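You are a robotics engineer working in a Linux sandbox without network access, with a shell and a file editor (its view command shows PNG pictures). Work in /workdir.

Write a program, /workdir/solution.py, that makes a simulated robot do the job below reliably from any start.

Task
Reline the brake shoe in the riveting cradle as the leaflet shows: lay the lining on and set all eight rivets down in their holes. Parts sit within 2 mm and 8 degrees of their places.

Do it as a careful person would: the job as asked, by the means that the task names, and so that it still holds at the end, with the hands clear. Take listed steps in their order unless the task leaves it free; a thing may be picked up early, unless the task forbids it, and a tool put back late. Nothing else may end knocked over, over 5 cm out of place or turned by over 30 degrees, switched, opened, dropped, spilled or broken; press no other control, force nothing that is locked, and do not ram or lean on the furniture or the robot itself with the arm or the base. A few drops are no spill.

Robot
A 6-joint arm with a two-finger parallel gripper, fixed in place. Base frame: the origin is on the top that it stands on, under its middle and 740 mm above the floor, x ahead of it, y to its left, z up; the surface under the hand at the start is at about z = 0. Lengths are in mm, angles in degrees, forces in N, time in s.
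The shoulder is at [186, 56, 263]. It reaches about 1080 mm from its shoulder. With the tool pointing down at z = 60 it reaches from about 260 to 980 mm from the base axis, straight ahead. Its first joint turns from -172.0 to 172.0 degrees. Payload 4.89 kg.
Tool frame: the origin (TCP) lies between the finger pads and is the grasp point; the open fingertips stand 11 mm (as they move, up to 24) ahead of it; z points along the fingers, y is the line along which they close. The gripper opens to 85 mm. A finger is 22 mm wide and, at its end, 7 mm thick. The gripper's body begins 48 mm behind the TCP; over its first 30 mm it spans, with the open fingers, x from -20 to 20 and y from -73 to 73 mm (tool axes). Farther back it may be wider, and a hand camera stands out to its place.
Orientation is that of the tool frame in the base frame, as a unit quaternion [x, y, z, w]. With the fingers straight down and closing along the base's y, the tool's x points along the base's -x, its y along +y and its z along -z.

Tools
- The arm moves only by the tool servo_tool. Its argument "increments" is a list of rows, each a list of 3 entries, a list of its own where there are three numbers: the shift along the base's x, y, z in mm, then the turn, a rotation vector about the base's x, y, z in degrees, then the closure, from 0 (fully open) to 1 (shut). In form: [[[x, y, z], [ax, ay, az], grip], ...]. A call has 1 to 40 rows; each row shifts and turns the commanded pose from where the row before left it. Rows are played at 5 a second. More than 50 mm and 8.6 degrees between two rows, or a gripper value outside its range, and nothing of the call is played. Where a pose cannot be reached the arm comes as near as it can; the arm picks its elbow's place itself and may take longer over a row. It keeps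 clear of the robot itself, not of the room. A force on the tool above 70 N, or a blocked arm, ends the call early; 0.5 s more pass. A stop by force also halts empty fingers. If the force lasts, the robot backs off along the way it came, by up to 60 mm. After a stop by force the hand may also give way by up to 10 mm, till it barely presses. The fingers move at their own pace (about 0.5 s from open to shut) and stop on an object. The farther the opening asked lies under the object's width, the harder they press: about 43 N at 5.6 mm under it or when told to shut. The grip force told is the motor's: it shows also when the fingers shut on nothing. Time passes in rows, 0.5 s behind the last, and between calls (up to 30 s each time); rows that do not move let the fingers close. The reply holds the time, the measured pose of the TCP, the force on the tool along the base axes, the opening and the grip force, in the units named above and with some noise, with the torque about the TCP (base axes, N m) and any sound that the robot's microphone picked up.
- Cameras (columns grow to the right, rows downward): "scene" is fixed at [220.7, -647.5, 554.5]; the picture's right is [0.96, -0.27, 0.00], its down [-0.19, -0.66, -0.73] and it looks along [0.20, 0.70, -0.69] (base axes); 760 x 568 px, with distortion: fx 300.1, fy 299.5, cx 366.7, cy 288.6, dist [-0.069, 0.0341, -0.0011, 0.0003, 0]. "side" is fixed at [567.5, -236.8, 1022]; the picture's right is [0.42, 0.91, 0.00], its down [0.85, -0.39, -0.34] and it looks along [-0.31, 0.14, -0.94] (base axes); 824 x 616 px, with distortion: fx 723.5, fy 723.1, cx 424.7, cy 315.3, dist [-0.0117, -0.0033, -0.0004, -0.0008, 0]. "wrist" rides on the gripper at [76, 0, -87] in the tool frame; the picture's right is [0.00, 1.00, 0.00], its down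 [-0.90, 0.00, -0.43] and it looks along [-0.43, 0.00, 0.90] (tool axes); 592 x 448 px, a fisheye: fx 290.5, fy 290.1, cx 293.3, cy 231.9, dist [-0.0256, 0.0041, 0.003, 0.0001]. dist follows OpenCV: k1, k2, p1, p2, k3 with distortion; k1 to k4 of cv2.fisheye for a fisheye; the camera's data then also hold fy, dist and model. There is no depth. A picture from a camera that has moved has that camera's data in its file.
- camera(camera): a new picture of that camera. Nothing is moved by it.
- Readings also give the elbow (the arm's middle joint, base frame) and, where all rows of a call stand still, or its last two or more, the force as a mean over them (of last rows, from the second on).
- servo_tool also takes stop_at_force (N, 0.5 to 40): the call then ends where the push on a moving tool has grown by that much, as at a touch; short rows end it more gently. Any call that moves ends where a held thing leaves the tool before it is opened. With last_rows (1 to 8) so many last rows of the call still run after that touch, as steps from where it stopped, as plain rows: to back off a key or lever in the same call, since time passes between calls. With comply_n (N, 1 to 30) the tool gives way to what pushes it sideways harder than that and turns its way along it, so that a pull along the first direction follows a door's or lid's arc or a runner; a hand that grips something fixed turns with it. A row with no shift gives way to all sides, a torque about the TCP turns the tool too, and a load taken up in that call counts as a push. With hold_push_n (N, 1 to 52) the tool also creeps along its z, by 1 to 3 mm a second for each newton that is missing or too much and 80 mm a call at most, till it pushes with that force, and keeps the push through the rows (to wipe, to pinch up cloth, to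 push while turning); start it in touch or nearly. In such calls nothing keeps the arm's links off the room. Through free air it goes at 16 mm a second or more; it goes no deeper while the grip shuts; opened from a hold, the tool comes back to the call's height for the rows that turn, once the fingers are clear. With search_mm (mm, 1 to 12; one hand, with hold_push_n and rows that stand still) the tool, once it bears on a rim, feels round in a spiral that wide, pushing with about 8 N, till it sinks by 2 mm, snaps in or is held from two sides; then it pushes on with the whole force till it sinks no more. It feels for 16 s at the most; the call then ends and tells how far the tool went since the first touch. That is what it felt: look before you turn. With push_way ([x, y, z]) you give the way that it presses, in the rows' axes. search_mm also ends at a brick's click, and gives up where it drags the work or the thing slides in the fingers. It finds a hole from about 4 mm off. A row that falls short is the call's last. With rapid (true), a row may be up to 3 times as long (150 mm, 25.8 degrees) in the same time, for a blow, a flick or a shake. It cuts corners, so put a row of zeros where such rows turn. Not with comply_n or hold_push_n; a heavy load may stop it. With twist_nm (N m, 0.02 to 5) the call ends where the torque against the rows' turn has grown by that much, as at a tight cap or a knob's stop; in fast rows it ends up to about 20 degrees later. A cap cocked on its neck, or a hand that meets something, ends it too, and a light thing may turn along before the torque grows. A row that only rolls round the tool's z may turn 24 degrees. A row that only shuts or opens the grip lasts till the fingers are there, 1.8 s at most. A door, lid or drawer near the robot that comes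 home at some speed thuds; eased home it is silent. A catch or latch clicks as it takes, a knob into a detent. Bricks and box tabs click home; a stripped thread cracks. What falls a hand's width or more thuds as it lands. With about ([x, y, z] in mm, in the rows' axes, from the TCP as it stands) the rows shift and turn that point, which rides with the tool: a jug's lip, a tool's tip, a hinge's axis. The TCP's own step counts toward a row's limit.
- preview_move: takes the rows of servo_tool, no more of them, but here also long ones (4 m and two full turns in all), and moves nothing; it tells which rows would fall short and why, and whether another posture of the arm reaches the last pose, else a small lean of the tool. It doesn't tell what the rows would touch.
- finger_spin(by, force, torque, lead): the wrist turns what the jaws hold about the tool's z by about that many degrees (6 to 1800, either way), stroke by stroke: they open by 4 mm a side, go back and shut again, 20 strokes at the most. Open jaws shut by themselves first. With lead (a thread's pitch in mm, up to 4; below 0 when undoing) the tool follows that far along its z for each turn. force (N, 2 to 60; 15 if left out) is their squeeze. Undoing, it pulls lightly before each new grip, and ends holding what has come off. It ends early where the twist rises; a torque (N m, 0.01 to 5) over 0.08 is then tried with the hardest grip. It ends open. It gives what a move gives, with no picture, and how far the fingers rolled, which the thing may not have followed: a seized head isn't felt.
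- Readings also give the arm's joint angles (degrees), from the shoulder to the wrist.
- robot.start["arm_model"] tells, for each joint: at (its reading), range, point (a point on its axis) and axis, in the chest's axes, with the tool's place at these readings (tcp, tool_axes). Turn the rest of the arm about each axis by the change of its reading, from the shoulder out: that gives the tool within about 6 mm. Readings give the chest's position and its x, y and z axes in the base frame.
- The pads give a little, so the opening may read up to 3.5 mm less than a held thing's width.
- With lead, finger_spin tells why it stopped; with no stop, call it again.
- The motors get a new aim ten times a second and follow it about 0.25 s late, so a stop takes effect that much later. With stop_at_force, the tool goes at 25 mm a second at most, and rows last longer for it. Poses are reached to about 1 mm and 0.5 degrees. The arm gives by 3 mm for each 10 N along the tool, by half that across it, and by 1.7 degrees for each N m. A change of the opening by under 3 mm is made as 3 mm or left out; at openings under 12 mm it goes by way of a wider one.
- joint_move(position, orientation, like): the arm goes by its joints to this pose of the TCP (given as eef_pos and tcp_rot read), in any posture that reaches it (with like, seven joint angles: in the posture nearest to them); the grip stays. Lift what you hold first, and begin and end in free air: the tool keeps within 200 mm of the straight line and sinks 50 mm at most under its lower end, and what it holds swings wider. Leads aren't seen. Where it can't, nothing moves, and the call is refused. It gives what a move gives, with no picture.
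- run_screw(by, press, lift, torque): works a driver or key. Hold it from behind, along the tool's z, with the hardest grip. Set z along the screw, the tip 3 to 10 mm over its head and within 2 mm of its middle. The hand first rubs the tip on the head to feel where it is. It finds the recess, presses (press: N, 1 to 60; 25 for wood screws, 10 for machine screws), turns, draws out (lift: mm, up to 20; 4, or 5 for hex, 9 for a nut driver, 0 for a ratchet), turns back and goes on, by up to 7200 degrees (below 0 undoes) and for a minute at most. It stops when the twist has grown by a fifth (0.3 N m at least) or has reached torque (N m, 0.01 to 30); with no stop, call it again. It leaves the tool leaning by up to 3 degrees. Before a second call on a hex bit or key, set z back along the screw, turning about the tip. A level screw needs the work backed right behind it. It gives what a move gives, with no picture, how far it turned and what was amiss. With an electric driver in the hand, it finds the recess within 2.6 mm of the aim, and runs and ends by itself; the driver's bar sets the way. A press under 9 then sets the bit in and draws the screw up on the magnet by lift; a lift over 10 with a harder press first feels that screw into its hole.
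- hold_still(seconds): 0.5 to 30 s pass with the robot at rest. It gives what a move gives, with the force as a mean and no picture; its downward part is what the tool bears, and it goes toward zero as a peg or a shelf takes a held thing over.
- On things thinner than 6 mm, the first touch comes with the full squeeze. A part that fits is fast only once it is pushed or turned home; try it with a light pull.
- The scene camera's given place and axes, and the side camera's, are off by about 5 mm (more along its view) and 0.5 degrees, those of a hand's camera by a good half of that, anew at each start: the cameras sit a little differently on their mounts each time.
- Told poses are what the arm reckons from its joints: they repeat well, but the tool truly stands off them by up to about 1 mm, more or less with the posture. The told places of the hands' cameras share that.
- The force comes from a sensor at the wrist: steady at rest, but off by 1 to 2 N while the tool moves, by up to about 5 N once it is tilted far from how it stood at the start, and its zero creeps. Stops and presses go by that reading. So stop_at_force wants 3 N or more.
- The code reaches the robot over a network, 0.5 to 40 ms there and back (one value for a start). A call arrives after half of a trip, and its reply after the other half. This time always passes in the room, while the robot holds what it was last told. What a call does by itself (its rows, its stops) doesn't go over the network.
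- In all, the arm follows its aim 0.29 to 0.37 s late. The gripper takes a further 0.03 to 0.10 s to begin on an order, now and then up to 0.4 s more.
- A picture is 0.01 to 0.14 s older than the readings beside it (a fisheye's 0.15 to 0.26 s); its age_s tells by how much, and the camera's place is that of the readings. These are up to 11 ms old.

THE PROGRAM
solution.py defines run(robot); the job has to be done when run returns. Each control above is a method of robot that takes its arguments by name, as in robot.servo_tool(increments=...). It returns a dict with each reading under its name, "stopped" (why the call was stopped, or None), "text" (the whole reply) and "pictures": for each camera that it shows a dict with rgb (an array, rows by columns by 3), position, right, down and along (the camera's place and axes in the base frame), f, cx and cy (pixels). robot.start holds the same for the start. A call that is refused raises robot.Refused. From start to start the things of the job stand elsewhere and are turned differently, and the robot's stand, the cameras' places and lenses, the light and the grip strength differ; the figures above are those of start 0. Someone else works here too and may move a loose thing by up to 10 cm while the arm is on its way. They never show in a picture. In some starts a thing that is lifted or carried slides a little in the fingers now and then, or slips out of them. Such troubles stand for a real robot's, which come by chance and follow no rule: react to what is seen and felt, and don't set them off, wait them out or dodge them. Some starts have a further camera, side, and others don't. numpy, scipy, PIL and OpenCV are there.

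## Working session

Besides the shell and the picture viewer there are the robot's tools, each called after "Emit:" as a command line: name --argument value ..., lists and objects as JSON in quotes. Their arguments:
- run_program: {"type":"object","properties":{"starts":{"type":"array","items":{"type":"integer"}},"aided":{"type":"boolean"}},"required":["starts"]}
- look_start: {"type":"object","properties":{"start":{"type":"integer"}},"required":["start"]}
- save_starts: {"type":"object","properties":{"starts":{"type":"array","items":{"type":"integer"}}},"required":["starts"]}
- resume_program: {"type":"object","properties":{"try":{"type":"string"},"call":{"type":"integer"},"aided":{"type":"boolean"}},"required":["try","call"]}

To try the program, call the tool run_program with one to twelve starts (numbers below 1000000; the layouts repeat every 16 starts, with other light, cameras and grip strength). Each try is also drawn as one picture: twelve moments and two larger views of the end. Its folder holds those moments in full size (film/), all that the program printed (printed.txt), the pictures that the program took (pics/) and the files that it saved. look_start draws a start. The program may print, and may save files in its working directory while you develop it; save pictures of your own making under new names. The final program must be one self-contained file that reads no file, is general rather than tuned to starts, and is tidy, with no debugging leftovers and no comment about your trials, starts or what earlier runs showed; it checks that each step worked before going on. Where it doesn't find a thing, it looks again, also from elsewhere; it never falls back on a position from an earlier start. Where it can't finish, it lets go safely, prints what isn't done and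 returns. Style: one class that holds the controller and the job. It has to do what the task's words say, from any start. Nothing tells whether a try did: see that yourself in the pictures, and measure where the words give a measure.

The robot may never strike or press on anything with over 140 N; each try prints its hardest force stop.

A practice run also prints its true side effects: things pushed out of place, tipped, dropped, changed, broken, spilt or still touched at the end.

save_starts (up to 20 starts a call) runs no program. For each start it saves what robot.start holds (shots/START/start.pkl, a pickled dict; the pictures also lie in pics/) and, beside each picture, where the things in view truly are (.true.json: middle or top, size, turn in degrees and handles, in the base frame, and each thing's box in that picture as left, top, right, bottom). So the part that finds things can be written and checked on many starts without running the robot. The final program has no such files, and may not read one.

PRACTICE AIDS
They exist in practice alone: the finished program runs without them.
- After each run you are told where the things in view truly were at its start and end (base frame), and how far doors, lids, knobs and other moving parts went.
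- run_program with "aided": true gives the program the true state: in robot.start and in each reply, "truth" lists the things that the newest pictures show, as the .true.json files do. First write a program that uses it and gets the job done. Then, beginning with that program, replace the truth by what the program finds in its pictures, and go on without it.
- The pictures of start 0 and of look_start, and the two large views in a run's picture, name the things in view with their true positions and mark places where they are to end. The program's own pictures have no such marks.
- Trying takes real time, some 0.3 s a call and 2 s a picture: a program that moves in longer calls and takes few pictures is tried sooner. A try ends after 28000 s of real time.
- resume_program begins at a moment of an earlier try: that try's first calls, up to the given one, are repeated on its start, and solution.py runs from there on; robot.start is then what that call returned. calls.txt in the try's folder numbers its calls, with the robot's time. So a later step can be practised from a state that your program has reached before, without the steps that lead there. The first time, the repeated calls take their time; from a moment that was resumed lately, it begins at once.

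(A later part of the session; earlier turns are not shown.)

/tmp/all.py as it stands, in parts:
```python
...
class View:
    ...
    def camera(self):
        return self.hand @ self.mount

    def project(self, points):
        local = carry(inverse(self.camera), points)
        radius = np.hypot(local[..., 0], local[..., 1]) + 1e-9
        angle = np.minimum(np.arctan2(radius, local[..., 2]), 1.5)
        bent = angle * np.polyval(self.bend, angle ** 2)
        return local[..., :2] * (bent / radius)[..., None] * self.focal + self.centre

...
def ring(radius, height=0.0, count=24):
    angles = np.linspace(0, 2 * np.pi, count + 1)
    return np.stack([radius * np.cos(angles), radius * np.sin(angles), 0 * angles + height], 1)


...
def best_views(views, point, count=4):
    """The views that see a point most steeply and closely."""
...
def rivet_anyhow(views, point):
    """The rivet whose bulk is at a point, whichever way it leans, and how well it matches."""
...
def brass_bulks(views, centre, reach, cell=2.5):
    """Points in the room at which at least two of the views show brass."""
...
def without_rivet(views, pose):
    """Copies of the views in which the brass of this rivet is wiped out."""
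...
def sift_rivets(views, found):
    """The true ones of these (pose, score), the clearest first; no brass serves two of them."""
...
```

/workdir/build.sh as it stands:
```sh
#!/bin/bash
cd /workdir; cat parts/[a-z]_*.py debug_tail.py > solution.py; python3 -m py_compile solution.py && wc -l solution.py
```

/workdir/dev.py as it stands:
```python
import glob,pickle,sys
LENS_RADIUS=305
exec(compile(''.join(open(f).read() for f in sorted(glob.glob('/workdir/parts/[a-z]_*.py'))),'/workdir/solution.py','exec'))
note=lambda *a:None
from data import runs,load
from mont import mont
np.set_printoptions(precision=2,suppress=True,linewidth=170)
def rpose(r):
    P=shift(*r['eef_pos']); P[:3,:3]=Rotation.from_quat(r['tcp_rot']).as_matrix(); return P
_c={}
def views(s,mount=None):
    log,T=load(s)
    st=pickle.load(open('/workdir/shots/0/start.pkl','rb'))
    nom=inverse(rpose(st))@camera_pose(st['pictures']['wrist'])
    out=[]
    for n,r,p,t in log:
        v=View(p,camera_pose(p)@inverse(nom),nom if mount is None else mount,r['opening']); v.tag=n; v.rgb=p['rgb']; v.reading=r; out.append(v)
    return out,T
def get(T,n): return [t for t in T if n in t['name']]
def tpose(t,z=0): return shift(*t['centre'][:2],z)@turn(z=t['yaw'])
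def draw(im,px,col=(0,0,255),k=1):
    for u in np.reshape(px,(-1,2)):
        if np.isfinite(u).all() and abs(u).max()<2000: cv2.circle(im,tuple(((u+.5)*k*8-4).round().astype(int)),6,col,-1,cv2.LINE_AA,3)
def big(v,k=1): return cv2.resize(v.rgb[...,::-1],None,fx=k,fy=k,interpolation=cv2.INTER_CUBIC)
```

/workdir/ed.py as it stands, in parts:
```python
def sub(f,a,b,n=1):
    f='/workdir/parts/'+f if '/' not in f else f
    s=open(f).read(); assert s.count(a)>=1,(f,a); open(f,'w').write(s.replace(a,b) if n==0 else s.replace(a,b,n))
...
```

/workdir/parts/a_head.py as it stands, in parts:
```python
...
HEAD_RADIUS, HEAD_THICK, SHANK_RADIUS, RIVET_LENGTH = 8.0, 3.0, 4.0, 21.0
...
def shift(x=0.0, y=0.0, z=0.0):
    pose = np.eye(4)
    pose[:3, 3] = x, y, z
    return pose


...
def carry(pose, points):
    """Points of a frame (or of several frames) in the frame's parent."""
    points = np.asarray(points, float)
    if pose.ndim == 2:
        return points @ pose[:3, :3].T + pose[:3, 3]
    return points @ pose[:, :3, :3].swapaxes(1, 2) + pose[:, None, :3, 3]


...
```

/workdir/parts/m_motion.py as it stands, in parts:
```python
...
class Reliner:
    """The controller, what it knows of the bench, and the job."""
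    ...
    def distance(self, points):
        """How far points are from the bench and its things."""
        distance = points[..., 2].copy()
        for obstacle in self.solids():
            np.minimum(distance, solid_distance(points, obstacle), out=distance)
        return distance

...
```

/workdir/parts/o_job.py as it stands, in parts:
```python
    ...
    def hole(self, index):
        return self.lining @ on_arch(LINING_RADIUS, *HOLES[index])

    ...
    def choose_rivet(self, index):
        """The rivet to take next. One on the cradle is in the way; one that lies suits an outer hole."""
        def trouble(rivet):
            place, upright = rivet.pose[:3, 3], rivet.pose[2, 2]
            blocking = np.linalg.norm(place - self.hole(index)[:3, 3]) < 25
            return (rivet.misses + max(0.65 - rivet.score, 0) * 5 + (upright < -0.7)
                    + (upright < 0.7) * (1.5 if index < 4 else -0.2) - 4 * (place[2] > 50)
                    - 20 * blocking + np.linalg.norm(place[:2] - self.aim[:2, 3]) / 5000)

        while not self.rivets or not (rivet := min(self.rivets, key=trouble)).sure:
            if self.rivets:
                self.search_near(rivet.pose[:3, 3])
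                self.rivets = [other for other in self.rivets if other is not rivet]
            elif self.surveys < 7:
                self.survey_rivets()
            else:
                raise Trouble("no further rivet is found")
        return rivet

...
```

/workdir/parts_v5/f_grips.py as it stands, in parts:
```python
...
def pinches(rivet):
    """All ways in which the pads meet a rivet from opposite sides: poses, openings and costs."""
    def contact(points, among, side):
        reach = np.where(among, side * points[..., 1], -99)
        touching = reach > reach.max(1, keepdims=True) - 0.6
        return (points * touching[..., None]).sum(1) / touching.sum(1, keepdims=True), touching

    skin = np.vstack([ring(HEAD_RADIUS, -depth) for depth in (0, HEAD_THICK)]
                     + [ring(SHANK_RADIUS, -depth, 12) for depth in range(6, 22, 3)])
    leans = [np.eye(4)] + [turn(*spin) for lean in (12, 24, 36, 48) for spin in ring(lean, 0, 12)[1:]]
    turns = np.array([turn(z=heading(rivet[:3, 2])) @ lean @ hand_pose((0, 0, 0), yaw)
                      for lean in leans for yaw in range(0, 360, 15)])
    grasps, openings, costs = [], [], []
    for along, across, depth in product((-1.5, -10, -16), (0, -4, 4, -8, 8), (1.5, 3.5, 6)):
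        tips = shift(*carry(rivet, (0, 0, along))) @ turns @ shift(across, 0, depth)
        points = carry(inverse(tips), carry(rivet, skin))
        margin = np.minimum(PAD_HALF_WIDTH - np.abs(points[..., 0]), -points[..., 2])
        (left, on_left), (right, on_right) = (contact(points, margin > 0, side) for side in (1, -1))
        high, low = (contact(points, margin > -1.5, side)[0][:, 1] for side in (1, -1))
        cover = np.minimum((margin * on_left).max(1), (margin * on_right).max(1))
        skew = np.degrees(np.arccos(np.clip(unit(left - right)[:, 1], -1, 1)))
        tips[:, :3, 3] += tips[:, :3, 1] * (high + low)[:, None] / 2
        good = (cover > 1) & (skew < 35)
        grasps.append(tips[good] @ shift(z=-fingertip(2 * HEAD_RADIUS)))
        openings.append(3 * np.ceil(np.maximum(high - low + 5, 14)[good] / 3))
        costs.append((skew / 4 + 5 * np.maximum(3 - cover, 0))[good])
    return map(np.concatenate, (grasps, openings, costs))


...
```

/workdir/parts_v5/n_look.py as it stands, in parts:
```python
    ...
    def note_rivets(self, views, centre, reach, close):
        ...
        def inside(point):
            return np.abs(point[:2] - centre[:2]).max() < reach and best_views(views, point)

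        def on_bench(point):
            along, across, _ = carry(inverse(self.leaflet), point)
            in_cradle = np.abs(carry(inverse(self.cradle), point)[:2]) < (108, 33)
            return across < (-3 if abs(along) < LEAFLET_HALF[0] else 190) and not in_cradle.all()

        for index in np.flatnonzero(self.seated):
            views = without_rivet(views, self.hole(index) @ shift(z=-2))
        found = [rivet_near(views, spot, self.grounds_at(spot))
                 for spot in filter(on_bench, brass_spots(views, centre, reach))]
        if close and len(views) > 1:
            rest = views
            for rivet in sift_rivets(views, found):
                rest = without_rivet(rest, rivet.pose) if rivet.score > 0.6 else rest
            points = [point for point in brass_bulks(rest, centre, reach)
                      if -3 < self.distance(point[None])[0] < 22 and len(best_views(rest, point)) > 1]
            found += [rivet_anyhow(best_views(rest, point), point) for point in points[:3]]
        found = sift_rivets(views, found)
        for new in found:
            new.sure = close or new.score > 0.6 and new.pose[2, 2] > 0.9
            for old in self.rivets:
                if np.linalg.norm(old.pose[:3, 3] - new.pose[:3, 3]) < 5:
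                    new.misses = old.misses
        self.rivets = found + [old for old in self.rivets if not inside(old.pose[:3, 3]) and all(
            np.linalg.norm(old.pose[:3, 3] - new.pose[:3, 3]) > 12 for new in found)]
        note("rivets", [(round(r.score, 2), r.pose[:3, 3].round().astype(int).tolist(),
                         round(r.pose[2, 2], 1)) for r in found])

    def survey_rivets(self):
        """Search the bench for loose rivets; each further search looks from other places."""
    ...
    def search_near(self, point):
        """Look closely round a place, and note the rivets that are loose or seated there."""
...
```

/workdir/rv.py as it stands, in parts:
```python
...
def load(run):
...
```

```bash
cd /workdir && cat parts/b_view.py parts/c_fit.py; cat summ.py
```

```text
# ---------------------------------------------------------------- pictures

def camera_pose(picture):
    """Where the camera is said to be: x to the right, y down and z along its view."""
    pose = shift(*picture["position"])
    axes = np.array([picture["right"], picture["down"], picture["along"]], float).T
    pose[:3, :3] = Rotation.from_matrix(axes).as_matrix()
    return pose


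class View:
    """A picture of the hand's fisheye camera, with the hand's pose and the camera's mount."""

    def __init__(self, picture, hand, mount, opening):
        self.hand, self.mount, self.opening = hand, mount, opening
        self.focal = np.array([picture["f"], picture["fy"]])
        self.centre = np.array([picture["cx"], picture["cy"]])
        self.bend = np.r_[picture["dist"][3::-1], 1.0]
        rgb = picture["rgb"].astype(np.float32)
        self.colour = cv2.GaussianBlur(np.sqrt(255 * rgb), (0, 0), 0.7)
        dx, dy = np.gradient(self.colour, axis=(1, 0))
        self.tensor = np.stack([(a * b).sum(2) for a, b in ((dx, dx), (dx, dy), (dy, dy))], 2)
        red, green, blue = np.log(cv2.GaussianBlur(rgb, (0, 0), 0.9) + 6).transpose(2, 0, 1)
        self.layers = {"blue": blue, "green": green, "red": red - green, "yellow": green - blue,
                       "paper": 3 * blue - 2 * red, "wood": red - blue + green / 2,
                       "brass": self.brass(red, green, blue)}
        self.layers["shine"] = np.maximum(self.layers["brass"], (green > 5.35) | (green - blue > 0.7))
        self.lens = self.lens_mask(rgb.shape[:2])
        self.remount(mount)

    def remount(self, mount):
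        self.mount = mount
        self.free = self.lens * (1 - self.hand_mask(self.lens.shape))

    @property
    def camera(self):
        return self.hand @ self.mount

    def project(self, points):
        local = carry(inverse(self.camera), points)
        radius = np.hypot(local[..., 0], local[..., 1]) + 1e-9
        angle = np.minimum(np.arctan2(radius, local[..., 2]), 1.5)
        bent = angle * np.polyval(self.bend, angle ** 2)
        return local[..., :2] * (bent / radius)[..., None] * self.focal + self.centre

    def brass(self, red, green, blue):
        """From 0 to 1 on spots that are yellower than the wood around and not brown, or glare."""
        def ground(layer):
            return cv2.medianBlur(np.clip(layer * 200, 0, 255).astype(np.uint8), size) / 200
        size = 2 * int(3 * HEAD_RADIUS * self.focal[0] / max(self.camera[2, 3] - 20, 130)) + 1
        yellow = green - blue
        gold = (yellow - np.maximum(ground(yellow), 0.22) - 0.04) / 0.2
        gold = np.minimum(gold, (0.6 * yellow - 0.04 - (red - green)) / 0.08)
        glare = np.minimum((blue - 4.4 - ground(blue - 4.4)) / 0.25, (0.28 - yellow) / 0.1)
        glare = 0.7 * np.minimum(glare, 1) * (green > 5.35) * (ground(yellow) > 0.12)
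        brass = np.clip(np.maximum(gold, glare), 0, 1).astype(np.float32)
        return cv2.morphologyEx(brass, cv2.MORPH_CLOSE, np.ones((3, 3)))

    def dark_spots(self):
        """High on spots that are darker than their surroundings and as large as a counterbore."""
        disc = cv2.getStructuringElement(cv2.MORPH_ELLIPSE, (31, 31))
        spots = np.tanh(cv2.morphologyEx(self.layers["green"], cv2.MORPH_BLACKHAT, disc) / 0.3)
        return (cv2.GaussianBlur(spots, (0, 0), 4) - cv2.GaussianBlur(spots, (0, 0), 10)) * self.free

    def lens_mask(self, shape):
        rows, columns = np.indices(shape)
        mask = np.hypot(columns - self.centre[0], rows - self.centre[1]) < LENS_RADIUS
        mask[:3], mask[-3:], mask[:, :3], mask[:, -3:] = False, False, False, False
        return mask.astype(np.float32)

    def hand_mask(self, shape):
        mask = np.zeros(shape, np.float32)
        gap, tip = self.opening / 2, fingertip(self.opening)
        for side in (-1, 1):
            pad = [(x, gap + y, tip - z) for x in (-11, 11) for y in (-0.5, 8) for z in (0, 39)]
            back = [(x, gap + y, tip - z) for x in (-9, 9) for y in (0, 14) for z in (12, 39)]
            links = [(x, y, z) for x in (-20, 20) for y, z in (
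                (gap, tip - 39), (gap + 30, tip - 42), (gap / 2 + 54, tip / 2 - 58), (8, -55))]
            body = [(x, y, z) for x in (-20, 24) for y in (0, 70) for z in (-48, -75)]
            for part in (pad, back, links, body):
                pixels = self.project(carry(self.hand, np.array(part) * (1, side, 1)))
                cv2.fillConvexPoly(mask, cv2.convexHull(pixels.round().astype(np.int32)), 1)
        return cv2.dilate(mask, np.ones((5, 5)))

    @staticmethod
    def sample(image, pixels):
        """The image's values at pixels given in any shape; zero outside it."""
        count, depth = pixels.size // 2, image.shape[2:]
        table = np.zeros((count // 256 + 1, 256, 2), np.float32)
        table.reshape(-1)[:pixels.size] = pixels.ravel()
        values = cv2.remap(image, table, None, cv2.INTER_LINEAR)
        return values.reshape(-1, *depth)[:count].reshape(pixels.shape[:-1] + depth)

    def sees(self, points):
        return self.sample(self.free, self.project(points)) > 0.5


# ---------------------------------------------------------------- outlines and their fitting
# An outline is a function of the eye's place that gives the visible edges' points and directions.

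def curve(points, facing):
    """Edge elements (point, direction, normal of the face that they bound) along a polyline."""
    points = np.asarray(points, float)
    middles, ways = (points[1:] + points[:-1]) / 2, unit(points[1:] - points[:-1])
    return np.stack([middles, ways, np.broadcast_to(facing, middles.shape)], 1)


def segment(start, end, facing=UP, step=4.0):
    count = int(max(2, np.linalg.norm(np.subtract(end, start)) / step))
    return curve(np.linspace(start, end, count + 1), facing)


def ring(radius, height=0.0, count=24):
    angles = np.linspace(0, 2 * np.pi, count + 1)
    return np.stack([radius * np.cos(angles), radius * np.sin(angles), 0 * angles + height], 1)


def mirrored(curves):
    """The curves and their mirror images in x and in y."""
    elements = np.concatenate(curves)
    return [elements * (x, y, 1) for x in (-1, 1) for y in (-1, 1)]


def rigid_outline(curves, slant=0.3):
    points, ways, facing = np.concatenate(curves).swapaxes(0, 1)

    def outline(eye):
        shown = (unit(eye - points) * facing).sum(1) > slant
        return points[shown], ways[shown]
    return outline


def edge_pixels(view, outline, poses):
    """For poses that lie close together: the edges' pixels and their normals there."""
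    points, ways = outline(carry(inverse(poses[0]), view.camera[:3, 3]))
    pixels = view.project(carry(poses, points))
    along = unit(view.project(carry(poses, points + 0.2 * ways)) - pixels)
    return pixels, along[..., ::-1] * (1, -1)


def edge_strength(view, pixels, normals):
    """How clearly the picture has an edge of this direction there, from 0 to 1."""
    xx, xy, yy = np.moveaxis(view.sample(view.tensor, pixels), -1, 0)
    across = xx * normals[..., 0] ** 2 + yy * normals[..., 1] ** 2 + 2 * xy * normals.prod(-1)
    excess = np.sqrt(np.abs(across)) - np.sqrt(np.abs(xx + yy - across))
    return np.tanh(np.maximum(excess, 0) / EDGE_SLOPE)


def nearest_edges(view, pixels, normals, reach):
    """The way to the best edge along each normal, and that edge's slope."""
    steps = np.arange(-reach - 1, reach + 1.1, 0.5)
    profile = view.sample(view.colour, pixels[:, None] + normals[:, None] * steps[:, None])
    slope = np.linalg.norm(profile[:, 2:] - profile[:, :-2], axis=2)
    before, here, after, steps = slope[:, :-2], slope[:, 1:-1], slope[:, 2:], steps[2:-2]
    peaks = here * ((here >= before) & (here > after))
    best = np.arange(len(pixels)), (np.sqrt(peaks) * np.exp(-(steps / reach) ** 2)).argmax(1)
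    fine = (before - after)[best] / np.minimum((before - 2 * here + after)[best], -1e-6)
    return steps[best[1]] + 0.25 * np.clip(fine, -1, 1), peaks[best]


def evidence(sights, poses):
    """For poses that lie close together: how much of their outlines the views show as edges."""
    total = np.zeros(len(poses))
    for view, outline in sights:
        pixels, normals = edge_pixels(view, outline, poses)
        total += (edge_strength(view, pixels, normals) * view.sample(view.free, pixels)).sum(1)
    return total


def best_nudge(sights, pose, spans, step):
    """The pose whose outlines match best, on a grid of shifts along and turns about its axes."""
    axes = [step * np.array(sorted(range(-int(span / step), int(span / step) + 1), key=abs))
            for span in spans]
    turns = [turn(*spin) for spin in product(*axes[3:])]
    poses = np.array([pose @ shift(*move) @ spin for move in product(*axes[:3]) for spin in turns])
    return poses[evidence(sights, poses).argmax()]


def fit(sights, pose, spread, reaches=(4, 3, 2, 1.5, 1.5)):
    """Move a model till its outlines lie on the edges of the views; sights pairs the two.

    spread tells how far the pose may be off along and about its own axes. Gives the pose and
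    the share of the visible outline that lies on an edge.
    """
    spread = np.array(spread, float)
    change, support = np.zeros(6), 0.0
    for reach in reaches:
        poses = np.array([pose @ nudge(spread * change + 0.01 * step)
                          for step in np.vstack([np.zeros(6), np.eye(6)])])
        slopes, offsets, strengths = [], [], []
        for view, outline in sights:
            pixels, normals = edge_pixels(view, outline, poses)
            shown = view.sample(view.free, pixels[0]) > 0.5
            pixels, normals = pixels[:, shown], normals[0, shown]
            slopes.append(((pixels[1:] - pixels[0]) * normals).sum(2).T * spread / 0.01)
            offset, strength = nearest_edges(view, pixels[0], normals, reach)
            offsets.append(offset)
            strengths.append(np.tanh(strength / EDGE_SLOPE))
        slopes, offsets, strengths = map(np.concatenate, (slopes, offsets, strengths))
        if len(offsets) < 8:
            return pose, 0.0
        step = np.zeros(6)
        for _ in range(6):
            weights = strengths / (1 + ((slopes @ step - offsets) / (reach / 3)) ** 2)
            weighted = slopes.T * weights
            step = np.linalg.solve(weighted @ slopes + np.eye(6), weighted @ offsets - change)
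        change += step
        support = float(np.mean(strengths * (np.abs(slopes @ step - offsets) < 0.8)))
    return pose @ nudge(spread * change), support


def top_down(views, layer, grid, height):
    """A layer of the views as seen from above on a level plane; NaN where none sees it."""
    points = np.dstack([grid, np.full(grid.shape[:2], height)])
    total, weights = np.zeros((2, *grid.shape[:2]))
    for view in views:
        pixels = view.project(points)
        steepness = unit(view.camera[:3, 3] - points)[..., 2]
        weight = (view.sample(view.free, pixels) > 0.99) * steepness ** 6
        total += weight * view.sample(view.layers[layer], pixels)
        weights += weight
    return total / np.where(weights > 0.01, weights, np.nan)


def border(curves, gap):
    """Pairs of places to the left and to the right of curves that lie flat."""
    points, ways, _ = np.concatenate(curves).swapaxes(0, 1)
    left = gap * np.cross(UP, ways)
    return np.stack([points + left, points - left], 1)[..., :2]


def rectangle(half_length, half_width, height=0.0, step=4.0):
    corners = [(x * half_length, y * half_width, height)
               for x, y in ((1, 1), (-1, 1), (-1, -1), (1, -1), (1, 1))]
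    return [segment(start, end, UP, step) for start, end in zip(corners, corners[1:])]


def locate(views, pattern, centre, reach, period=180, taken=(), cell=4.0):
    """Search the bench for a pattern; gives its level pose and how well it matches, up to 1.

    Each part of a pattern is (layer, height, pairs of places, by how much the first is higher).
    Places near the taken poses are passed over.
    """
    margin = int(max(np.linalg.norm(part[2], axis=-1).max() for part in pattern) / cell) + 2
    inner = int(reach / cell)
    steps = cell * np.arange(-inner - margin, inner + margin + 1)
    grid = np.dstack(np.meshgrid(steps, steps, indexing="ij")) + centre[:2]
    maps = [(top_down(views, layer, grid, height) / contrast).astype(np.float32)
            for layer, height, _, contrast in pattern]
    size, best = 2 * inner + 1, (np.eye(4), -1.0)
    places = grid[margin:-margin, margin:-margin]
    vacant = np.prod([np.linalg.norm(places - pose[:2, 3], axis=2) > 150 for pose in taken], 0)
    for yaw in range(0, period, 3):
        scores = []
        for image, (_, _, pairs, _) in zip(maps, pattern):
            cells = (pairs @ turn(z=yaw)[:2, :2].T / cell).round().astype(int) + margin
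            total = np.zeros((size, size), np.float32)
            for (a, b), (c, d) in cells:
                contrast = image[a:a + size, b:b + size] - image[c:c + size, d:d + size]
                total += cv2.patchNaNs(np.clip(contrast, -1, 1), 0)
            scores.append(total / len(cells))
        score = np.mean(scores, 0) * vacant
        row, column = np.unravel_index(score.argmax(), score.shape)
        if score[row, column] > best[1]:
            best = shift(*places[row, column]) @ turn(z=yaw), score[row, column]
    return best
import sys,glob,re
for d in sorted(glob.glob('/workdir/runs/%03d_*'%int(sys.argv[1])),key=lambda d:int(d.split('start')[1])):
    L=open(d+'/notes.txt').read().split('\n'); out=[]; pushes=[]
    for l in L:
        m=re.match(r'(\d+)s c(\d+) #(-?\d+) (.*)',l)
        if not m: continue
        t,c,v,s=m.groups(); w=s.split()
        if w[0]=='push': out.append(('' if w[1]=='0' else ',')+'%.1f'%float(w[3]))
        elif w[0]=='set': out.append(f' s{w[1]}d{float(w[3]):.0f}:')
        elif w[0]=='in': out.append(' L:')
        elif w[0]=='held' and (float(w[1])<.35 or max(abs(float(x)) for x in re.search(r'\[(.*?)\]',s)[1].split())>1.5): out.append(f' [#{v} held {w[1]} '+''.join(re.findall(r'\[.*?\]',s)[:2])+']')
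        elif w[0]=='TROUBLE': out.append(f' <c{c}#{v} {" ".join(w[1:])[:42]}>')
        elif w[0]=='press': out.append(f' PRESS{float(w[3]):.1f}')
        elif w[0]=='aside': out.append(' ASIDE')
        elif w[0]=='seat' and w[1]=='again': out.append(f' again#{v}:{w[3]}')
        elif w[0]=='flip': out.append(' f')
        elif w[0]=='way': out.append('r')
        elif w[0]=='lining' and w[1]=='off' and not any('off' in o for o in out): out.append(' off'+re.search(r'\[.*?\]',s)[0])
        elif w[0]=='Traceback': out.append(' CRASH')
        elif w[0]=='cpu': out.append(f' | {t}s cpu{float(w[1]):.0f}')
    print(d.split('_')[-1],''.join(out)[:int(sys.argv[2]) if len(sys.argv)>2 else 900])
```

```bash
cd /workdir && for d in runs/02[0-5]_*; do grep -A2 -E "pick .* True [0-9]+" $d/notes.txt | grep -v "^--" | awk -v d=$d '{ if ($4=="pick") { n=split($0,a,"lean"); printf "\n%s %s %s | ", substr(d,6), $2, substr(a[2],1,22) " open " $NF } else printf "%s %s %s %s; ", $4,$5,$6,$7 }'; done | cut -c1-200
```

```text
022_start13 c208  36.00 hold 108.78 [-4 open 21.00 | stopped: stopped in row; TROUBLE the fingers met; 
022_start13 c223  36.00 hold 108.78 [-5 open 21.00 | stopped: stopped in row; TROUBLE the fingers met; 
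022_start13 c238  24.00 hold 90.05 [-42 open 30.00 | held 0.64 [-1.2 -0.1; true slide [-2.4 0.3; 
022_start6 c145  12.00 hold 83.67 [-81 open 30.00 | held 0.00 [-0.1 0.0; true slide [0.9 7.8; 
025_start1 c276  0.00 hold 77.50 [-82. open 15.00 | TROUBLE the part is; rivets ((0.62 (184 -120; 
025_start1 c293  12.00 hold 83.53 [-68 open 21.00 | held 0.43 [-1.2 0.0; true slide [0.3 -0.7; 
025_start10 c237  0.00 hold 72.04 [-63. open 30.00 | stopped: stopped in row; TROUBLE the fingers met; 
025_start10 c252  12.00 hold 77.78 [-79 open 21.00 | held 0.54 [-0.5 -0.0; true slide [-1.0 0.3; 
025_start10 c315  12.00 hold 83.67 [-70 open 27.00 | stopped: stopped in row; TROUBLE the fingers met; 
025_start10 c357  0.00 hold 77.50 [-67. open 30.00 | TROUBLE a rivet is; rivets ((0.67 (330 -228; 
025_start10 c369  0.00 hold 77.50 [-64. open 27.00 | TROUBLE the arm fell; rivets ((0.74 (324 -230; 
025_start10 c385  12.00 hold 83.67 [-71 open 30.00 | held 0.00 [-0.0 0.0; true slide [2.7 -7.8; 
025_start11 c197  0.00 hold 77.50 [-4.3 open 27.00 | TROUBLE the arm fell; TROUBLE the arm fell; 
025_start11 c233  0.00 hold 77.50 [-5.3 open 27.00 | TROUBLE a part slipped; stopped: stopped in row; 
025_start12 c232  0.00 hold 77.50 [-69. open 30.00 | DROP [-248.1 14.7 85.2]; TROUBLE a part slipped; 
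025_start12 c252  0.00 hold 180.00 [5.4 open 15.00 | held 0.19 [-1.1 -0.0; true slide [-1.3 -0.1; 
025_start14 c208  0.00 hold 79.68 [-37. open 21.00 | DROP [-25.7 39.2 155.6]; TROUBLE a part slipped; 
025_start14 c260  0.00 hold 77.50 [-18. open 15.00 | DROP [-201.6 -9.2 109.3]; TROUBLE a part slipped; 
025_start14 c297  0.00 hold 77.50 [-59. open 30.00 | held 0.09 [0.7 -0.1; true slide [2.3 1.0; 
025_start14 c380  0.00 hold 77.50 [-34. open 21.00 | TROUBLE a part slipped; stopped: stopped in row; 
025_start14 c405  0.00 hold 77.50 [-34. open 15.00 | held 0.09 [0.2 0.0; true slide [-1.3 -0.4; 
025_start15 c216  0.00 hold 77.50 [-49. open 15.00 | held 0.08 [-0.2 0.0; true slide [-2.6 0.7; 
025_start2 c225  0.00 hold 180.00 [-80 open 15.00 | way refused True [-31.6; way refused True [-31.3; 
025_start2 c263  0.00 hold 77.50 [-70. open 21.00 | TROUBLE a part slipped; rivets ((0.66 (299 -233; 
025_start2 c288  0.00 hold 77.50 [-66. open 27.00 | held 0.00 [0.0 -0.0; true slide [1.3 -7.7; 
025_start2 c386  36.00 hold 97.71 [45. open 21.00 | held 0.15 [2.9 -0.1; true slide [-4.9 4.0; 
025_start4 c169  0.00 hold 77.50 [-46. open 21.00 | DROP [-225.1 -6.1 137.6]; TROUBLE a part slipped; 
025_start4 c227  0.00 hold 77.50 [7.8  open 30.00 | held 0.48 [-0.4 0.0; true slide [0.2 -0.3; 
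025_start4 c285  24.00 hold 140.03 [-7 open 15.00 | TROUBLE the part is; rivets ()  ; 
025_start4 c360  0.00 hold 77.50 [-52. open 30.00 | held 0.27 [-1.3 -0.0; true slide [-1.3 -0.9; 
025_start8 c195  12.00 hold 83.67 [-66 open 30.00 | stopped: stopped in row; TROUBLE the fingers met; 
025_start8 c212  48.00 hold 81.67 [-79 open 30.00 | held 0.51 [0.3 -0.1; true slide [-2.3 -1.1; 
025_start8 c270  0.00 hold 73.17 [-29. open 21.00 | DROP [-111.4 91.5 68.9]; TROUBLE a part slipped; 
025_start8 c314  12.00 hold 67.20 [-84 open 24.00 | TROUBLE a rivet is; rivets ((0.65 (255 -210; 
025_start8 c326  12.00 hold 89.50 [-35 open 15.00 | TROUBLE the part is; rivets ((0.56 (372 -71; 
025_start8 c343  12.00 hold 83.67 [-27 open 30.00 | TROUBLE stopped in row; stopped: stopped in row; 
025_start8 c361  12.00 hold 77.78 [-48 open 21.00 | held 0.55 [0.7 -0.1; true slide [-0.2 -0.3; 
025_start8 c447  0.00 hold 77.50 [-73. open 30.00 | TROUBLE stopped in row; stopped: stopped in row; 
025_start8 c463  0.00 hold 77.50 [-71. open 30.00 | held 0.57 [0.3 -0.2; true slide [-0.0 -0.1; 
```

```bash
cd /workdir && python3 - <<'E'
from ed import *
sub('f_grips.py','''        good = (cover > 1) & (skew < 35)
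''','''        rides_up = (high - low > 18) & (margin[:, -len(shank[-1]):].mean(1) < 0.5)
        good = (cover > 1) & (skew < 35) & ~rides_up
''')
sub('f_grips.py','''    skin = np.vstack([ring(HEAD_RADIUS, -depth) for depth in (0, HEAD_THICK)]
                     + [ring(SHANK_RADIUS, -depth, 12) for depth in range(6, 22, 3)])
''','''    shank = [ring(SHANK_RADIUS, -depth, 12) for depth in range(6, 22, 3)]
    skin = np.vstack([ring(HEAD_RADIUS, -depth) for depth in (0, HEAD_THICK)] + shank)
''')
sub('f_grips.py','''    """All ways in which the pads meet a rivet from opposite sides: poses, openings and costs."""
''','''    """All ways in which the pads meet a rivet from opposite sides: poses, openings and costs.

    Lengthwise, a pad has to reach past the middle of the shank's end, or it rides up the shank.
    """
''')
sub('n_look.py','if -3 < self.distance(point[None])[0] < 22','if -7 < self.distance(point[None])[0] < 22')
sub('o_job.py','''            elif self.surveys < 7:
                self.survey_rivets()
''','''            elif self.surveys < 7:
                self.survey_rivets()
                if not self.rivets:
                    self.search_near(carry(self.cradle, (60 * (-1) ** self.surveys, 0, 0)))
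''')
E
cat t8.py | head -60; cat t10.py
```

```text
"""can a dropped rivet be taken? random resting places"""
from fake import *
import sys,time,fake,collections
class V:
    def __init__(s,h): s.hand=h
def rig(s):
    me=world(s); put(me,hand_pose((400,0,300),0)); state=dict(f=False)
    me.flipped=lambda: state['f']; me.depot=me.loose_lining
    def play(poses,rest=1,**k):
        me.aim=poses[-1]; me.reading['opening']=me.opening or want[0]; me.reading["eef_pos"]=me.aim[:3,3]; me.reading["tcp_rot"]=Rotation.from_matrix(me.aim[:3,:3]).as_quat(); return False
    me.play=play; fl=me.flip; tk=me.take
    def take(g,h,*a): want[0]=16; tk(g,h,*a)
    me.take=take
    def flip():
        ok=fl(); state['f']^=ok; return ok
    fake.held_rivet=lambda v,p:(p,1.); fake.note_truth=lambda *a:0; me.flip=flip; me.look=lambda: V(me.aim)
    fake.settle_rivet=lambda v,p:p; fake.rivet_match=lambda v,p,l=0:[1.]
    return me
want=[16]
if __name__=='__main__':
  rng=np.random.default_rng(int(sys.argv[1])); C=collections.Counter()
  for n in range(int(sys.argv[2])):
    me=rig(rng.choice([16,17,18,19,20,21,22,23,24,25,43])); q=me.rivets.pop(rng.integers(len(me.rivets)))
    while 1:
        p=q.pose[:3,3]+rng.uniform()*(me.cradle[:3,3]-q.pose[:3,3])+rng.normal(0,25,3); g=me.grounds_at(p)
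        down=rng.uniform()<.3
        P=shift(*p[:2],rng.choice(g))@turn(z=rng.uniform(0,360))@(turn(x=180) if down else shift(z=LYING_HEIGHT)@turn(y=LYING_TILT))
        pts=carry(P,np.vstack([ring(7.5,-1.5,8),ring(3.7,-20,8),ring(3.7,-11,8)])); d=me.distance(pts)
        if d.min()>-0.5 and d[:9].min()<2 and (down or d[9:18].min()<2) and np.hypot(*(P[:2,3]-SHOULDER[:2]))>130: break
    r=Rivet(P,.9,True); me.rivets.append(r); out=[]
    fake.note=lambda *a: out.append(f"c{a[7]:.0f} L{a[9]:.0f} h{a[11]:.0f} {'PINCH' if a[13] else ''} o{a[14]:.0f}") if a[0]=='pick' else out.append(f"aside L{a[2]:.0f} up{a[3]:.1f}") if a[0]=='aside' else None
    t0=time.time(); res='FAIL pick'
    for k in range(3):
        try: me.pick_rivet(r,6); break
        except Trouble as e: out.append(str(e)[:18])
    out.append('%.1fs'%(time.time()-t0))
    if me.held:
        try:
            if not me.held.tries: raise Trouble
            me.travel(*me.setting_ways(6)); res='set'
        except Trouble:
            try: me.put_aside(); res='aside'
            except Trouble: res='FAIL aside'
    C[down,res]+=1
    if res!='set' and (len(sys.argv)>3 or 'FAIL' in res): print('down' if down else 'lie',P[:3,3].round(),'cr',carry(inverse(me.cradle),P[:3,3])[:2].round(),round(heading(P[:3,2])),'bd',carry(inverse(me.boards[0][0]),P[:3,3])[:2].round(),out,res)
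  print(C)
"""re-run note_rivets on saved views and compare with the truth"""
from rv import *
import re,sys,glob
from multiprocessing import Pool
def one(run):
    vs,st=load(run); out=[]
    L=open('runs/%s/notes.txt'%run).read().split('\n'); jobs=[]
    for k,l in enumerate(L):
        m=re.match(r'\d+s c\d+ #(\d+) rivets',l)
        if m: jobs.append((int(m[1]),' board ' in L[k-1]))
    for i,survey in jobs[:int(sys.argv[2]) if len(sys.argv)>2 else 7]:
        me=Reliner.__new__(Reliner); me.__dict__.update(st); me.rivets=[]; me.seated=[False]*8
        if me.lining is None: continue
        views=vs[i-6:i+1] if survey else vs[i-2:i+1]
        T={tuple(t['centre']):t for v in views for t in v.truth if t['name'].endswith('rivet')}
        for k in range(8): me.seated[k]=any(np.linalg.norm(np.array(c)-carry(me.hole(k),(0,0,-15)))<4 for c in T)
        if survey: centre,reach=me.cradle[:3,3],540
        else:
            A=sum(np.eye(3)-np.outer(d,d) for d in [v.hand[:3,:3]@unit(BEST_SIGHT) for v in views]); b=sum((np.eye(3)-np.outer(d,d))@v.camera[:3,3] for v,d in [(v,v.hand[:3,:3]@unit(BEST_SIGHT)) for v in views])
            centre,reach=np.linalg.solve(A,b),130
        me.note_rivets(views,centre,reach,not survey)
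        T={c:t for c,t in T.items() if np.abs(np.array(c)-centre)[:2].max()<reach-12 and not any(np.linalg.norm(np.array(c)-carry(me.hole(k),(0,0,-15)))<4 for k in range(8))}
        s=''; hit=set()
        for r in me.rivets:
            c=carry(r.pose,(0,0,-10.5)); n=min(T,key=lambda q:np.linalg.norm(c-q)) if T else (1e9,0,0)
            if np.linalg.norm(c-n)<7:
                hit.add(n); tilt=np.degrees(np.arccos(np.clip(r.pose[2,2],-1,1)))
                s+=' %.2f'%r.score+('(d%.0f t%.0f/%d)'%(np.linalg.norm(c-n),tilt,T[n]['tilt']) if np.linalg.norm(c-n)>3 or abs(tilt-T[n]['tilt'])>12 else '')
            elif np.abs(c-centre)[:2].max()<reach-12: s+=' FALSE%.2f%s'%(r.score,c.round().astype(int))
        s+=''.join(' MISS%s t%d'%([int(x) for x in c],T[c]['tilt']) for c in T if c not in hit)
        out.append('#%d%s%s'%(i,'S' if survey else '',s))
    return run[4:]+' '+' | '.join(out)
runs=[d.split('/')[1] for d in sorted(glob.glob('runs/%s*'%sys.argv[1]))]
if 1:
    for r in runs: print(one(r),flush=True)
```

```bash
cd /workdir && python3 - <<'E'
from ed import *
sub('n_look.py','''        for index in np.flatnonzero(self.seated):
            views = without_rivet''','''        known, self.rivets = self.rivets, []
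        for index in np.flatnonzero(self.seated):
            views = without_rivet''')
sub('n_look.py','''        found = sift_rivets(views, found)
        for new in found:''','''        found = [rivet for rivet in sift_rivets(views, found)
                 if self.distance(carry(rivet.pose, [(0, 0, -HEAD_THICK / 2)]))[0] > -2]
        for new in found:''')
sub('n_look.py','''            for old in self.rivets:
                if np.linalg''','''            for old in known:
                if np.linalg''')
sub('n_look.py','found + [old for old in self.rivets if not','found + [old for old in known if not')
E
./build.sh; (timeout 560 python3 t10.py 025_start1 9 | cut -c1-900) & (timeout 560 python3 t8.py 5 40 | cut -c1-220); wait
```

```text
1835 solution.py
start1 #16S 0.90 0.90 0.89 0.86 0.85 0.83 0.80 0.78 | #23 0.72 | #27 0.62 | #37 0.79 0.71 | #48 0.67 | #59 0.64 | #65 0.66
start10 #15S 0.89 0.88 0.84 0.79 0.78 0.65 0.63 0.60 | #19 0.88 0.84 0.73 | #26 0.74(d3 t34/46) FALSE0.48[ 275 -136   57] | #29 0.93 0.74 | #38 0.84 FALSE0.38[ 237 -252    4] MISS[295, -223, 6] t77 | #42 0.86 0.53 | #52 0.59(d4 t75/77) 0.42 | #56 0.74 0.62 | #61 0.70
start11 #15S 0.86 0.86 0.87 0.83 0.79 0.78 0.77 0.72 | #19 0.66 | #32 0.80 0.71 | #36 0.70 0.69 | #43 0.63 | #47 0.84 | #51 0.79 MISS[280, 180, 119] t180 | #67S MISS[280, 180, 119] t180 | #74S MISS[280, 180, 119] t180
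start12 #15S 0.89 0.89 0.88 0.88 0.84 0.82 0.78 0.76 | #31 0.61 | #38 0.93 | #48 0.62 | #52 | #57 0.64
start14 #15S 0.89 0.89 0.84 0.82 0.80 0.81 0.74 0.73 | #25 0.73 | #28 0.84 | #32 0.87 0.84 0.81 0.76 0.69 | #35 0.93 0.87 0.85 0.73 0.65 | #42 0.73 0.70 | #46 0.70 0.38 | #50 0.66(d2 t97/77) | #60 0.61
start15 #15S 0.86 0.86 0.83 0.82 0.69 0.76 0.72 0.69 | #19 0.85 0.82 0.73 0.67 | #23 0.92 0.92 0.78 0.60 | #27 0.87 0.68(d5 t17/0) 0.67 FALSE0.64[ 322 -244   33] MISS[321, -244, 22] t0 | #34 0.87(d3 t52/49) | #50 0.66 | #63 0.80 0.76 | #67 0.90 0.79
lie [275. -89.  23.] cr [ 14. -35.] 22 bd [-264.  -31.] ['the arm finds no f', 'the arm finds no f', 'the arm finds no f', '54.9s'] FAIL pick
Counter({(False, 'aside'): 17, (True, 'aside'): 12, (False, 'set'): 10, (False, 'FAIL pick'): 1})
```

```bash
cd /workdir && cat rv.py | head -30; cat > t12.py <<'E'
from rv import *
vs,st=load('025_start11')
me=Reliner.__new__(Reliner); me.__dict__.update(st); me.rivets=[]; me.seated=[False]*8
views=vs[49:52]
T={tuple(t['centre']):t for v in views for t in v.truth if t['name'].endswith('rivet')}
print([(c,t['tilt']) for c,t in T.items()])
for k in range(8): me.seated[k]=any(np.linalg.norm(np.array(c)-carry(me.hole(k),(0,0,-15)))<4 for c in T)
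print(me.seated)
for index in np.flatnonzero(me.seated): views=without_rivet(views, me.hole(index) @ shift(z=-2))
P=brass_bulks(views,np.array([280,180,100.]),130)
for p in P:
    r=rivet_anyhow(best_views(views,p),p) if len(best_views(views,p))>1 else None
    print(p,me.distance(p[None]),len(best_views(views,p)),r and (r[0][:3,3].round(1),r[0][2,2].round(2),r[1]))
ims=[]
for v in vs[49:52]:
    px=v.project(np.array([280,180,115.])); print(px, v.camera[:3,3])
    x,y=px.astype(int); im=np.pad((v.colour**2/255).astype(np.uint8),((60,60),(60,60),(0,0)))[y:y+120,x:x+120]
    b=np.pad(v.layers['brass'],60)[y:y+120,x:x+120]
    ims.append(np.vstack([im,np.dstack([b*255]*3).astype(np.uint8)]))
cv2.imwrite('v/a.png',cv2.resize(np.hstack(ims),None,fx=2.5,fy=2.5)[...,::-1])
E
python3 t12.py
```

```text
"""helpers to inspect a run's views"""
import pickle,glob,sys,numpy as np,cv2
from dev import *
def load(run):
    d=sorted(glob.glob('/workdir/runs/%03d_*'%run if isinstance(run,int) else '/workdir/runs/'+run))
    d=d[0]
    V,mount,cradle,lining,leaflet,boards=pickle.load(open(d+'/views.pkl','rb'))
    class Lazy:
        def __len__(s): return len(V)
        def __getitem__(s,i):
            if isinstance(i,slice): return [s[k] for k in range(*i.indices(len(V)))]
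            p,h,o,t,tr=V[i]; v=View(p,h,mount,o); v.rgb=p['rgb']; v.t=t; v.truth=tr; return v
    return Lazy(),dict(mount=mount,cradle=cradle,lining=lining,leaflet=leaflet,boards=boards)
def crop(v,point,r=60,K=4,draws=(),label=None):
    im=big(v,K)
    for px,col in draws: draw(im,px,col,K)
    c=v.project(np.array(point,float)).round().astype(int)
    im=cv2.copyMakeBorder(im,r*K*2,r*K*2,r*K*2,r*K*2,cv2.BORDER_CONSTANT)
    c=np.clip(c,[-r,-r],[592+r,448+r])
    im=im[(c[1]+r)*K:(c[1]+3*r)*K,(c[0]+r)*K:(c[0]+3*r)*K].copy()
    if label: cv2.putText(im,str(label),(5,20),0,.6,(0,255,0),2)
    return im
def sheet(ims,cols=3,f='v/a.png'):
    while len(ims)%cols: ims=ims+[np.zeros_like(ims[0])]
    cv2.imwrite(f,np.vstack([np.hstack(ims[i:i+cols]) for i in range(0,len(ims),cols)]))
[((243.0, 173.0, 92.0), 9), ((576.0, -66.0, 10.0), 0), ((309.0, 256.0, 6.0), 77), ((279.0, 137.0, 92.0), 9), ((280.0, 180.0, 119.0), 180), ((301.0, 159.0, 92.0), 9), ((460.0, -124.0, 10.0), 0), ((265.0, 195.0, 92.0), 9)]
[True, True, True, True, False, False, False, False]
[307.5 260.    0. ] [0.] 3 (array([303.5, 264.9,   4.6]), np.float64(0.11), np.float64(0.8356879585850966))
[ 94.69 324.52] [172.85 295.41 212.48]
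[339.   409.02] [280.5  357.75 212.28]
[258.95 410.13] [183.77 399.7  187.49]
```

View /workdir/v/a.png

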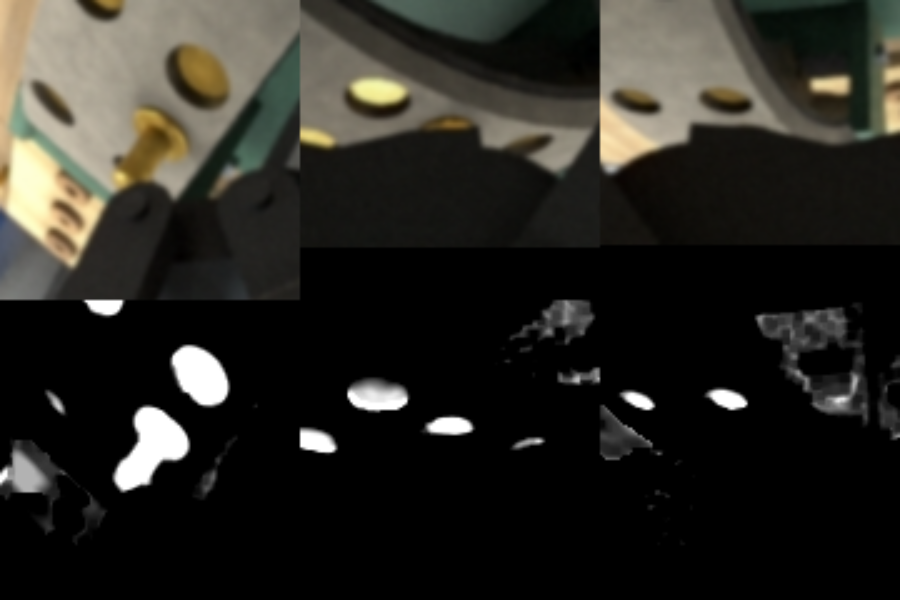

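```bash
cd /workdir && timeout 560 python3 t10.py 025_start11 20 | cut -c150-1200; grep -n -E "DROP|TROUBLE|rivets" runs/025_start11/notes.txt | cut -c1-110 | sed -n 12,30p
```

```text
t180 | #67S MISS[280, 180, 119] t180 | #74S MISS[280, 180, 119] t180 | #81S MISS[280, 180, 119] t180 | #88S MISS[280, 180, 119] t180 | #95S MISS[280, 180, 119] t180 | #102S MISS[280, 180, 119] t180
76:305s c201 #40 TROUBLE the arm fell short of its aim
77:313s c210 #43 rivets ((0.69 (368 -17 20) 0.20) (0.63 (438 102 8) 0.20))
81:334s c219 #44 DROP [4.0 -3.8 160.3]
82:337s c221 #44 TROUBLE a part slipped out of the fingers
83:345s c230 #47 rivets ()
87:366s c239 #48 TROUBLE a part slipped out of the fingers
89:377s c249 #51 rivets ((0.79 (303 266 8) 0.20))
116:482s c319 #67 rivets ()
123:533s c343 #74 rivets ()
127:554s c364 #81 rivets ()
131:576s c385 #88 rivets ()
138:627s c409 #95 rivets ()
142:649s c430 #102 rivets ()
143:649s c430 #102 TROUBLE no further rivet is found
144:649s c430 #102 TROUBLE no further rivet is found
145:649s c430 #102 TROUBLE no further rivet is found
146:649s c430 #102 TROUBLE no further rivet is found
147:649s c430 #102 TROUBLE no further rivet is found
148:649s c430 #102 TROUBLE no further rivet is found
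```

```bash
cd /workdir && cp -r parts parts_v6 && ./build.sh && echo "SEED=11" >> solution.py && cat exp/e8.py >> solution.py && python3 -m py_compile solution.py
```

```text
1835 solution.py
```

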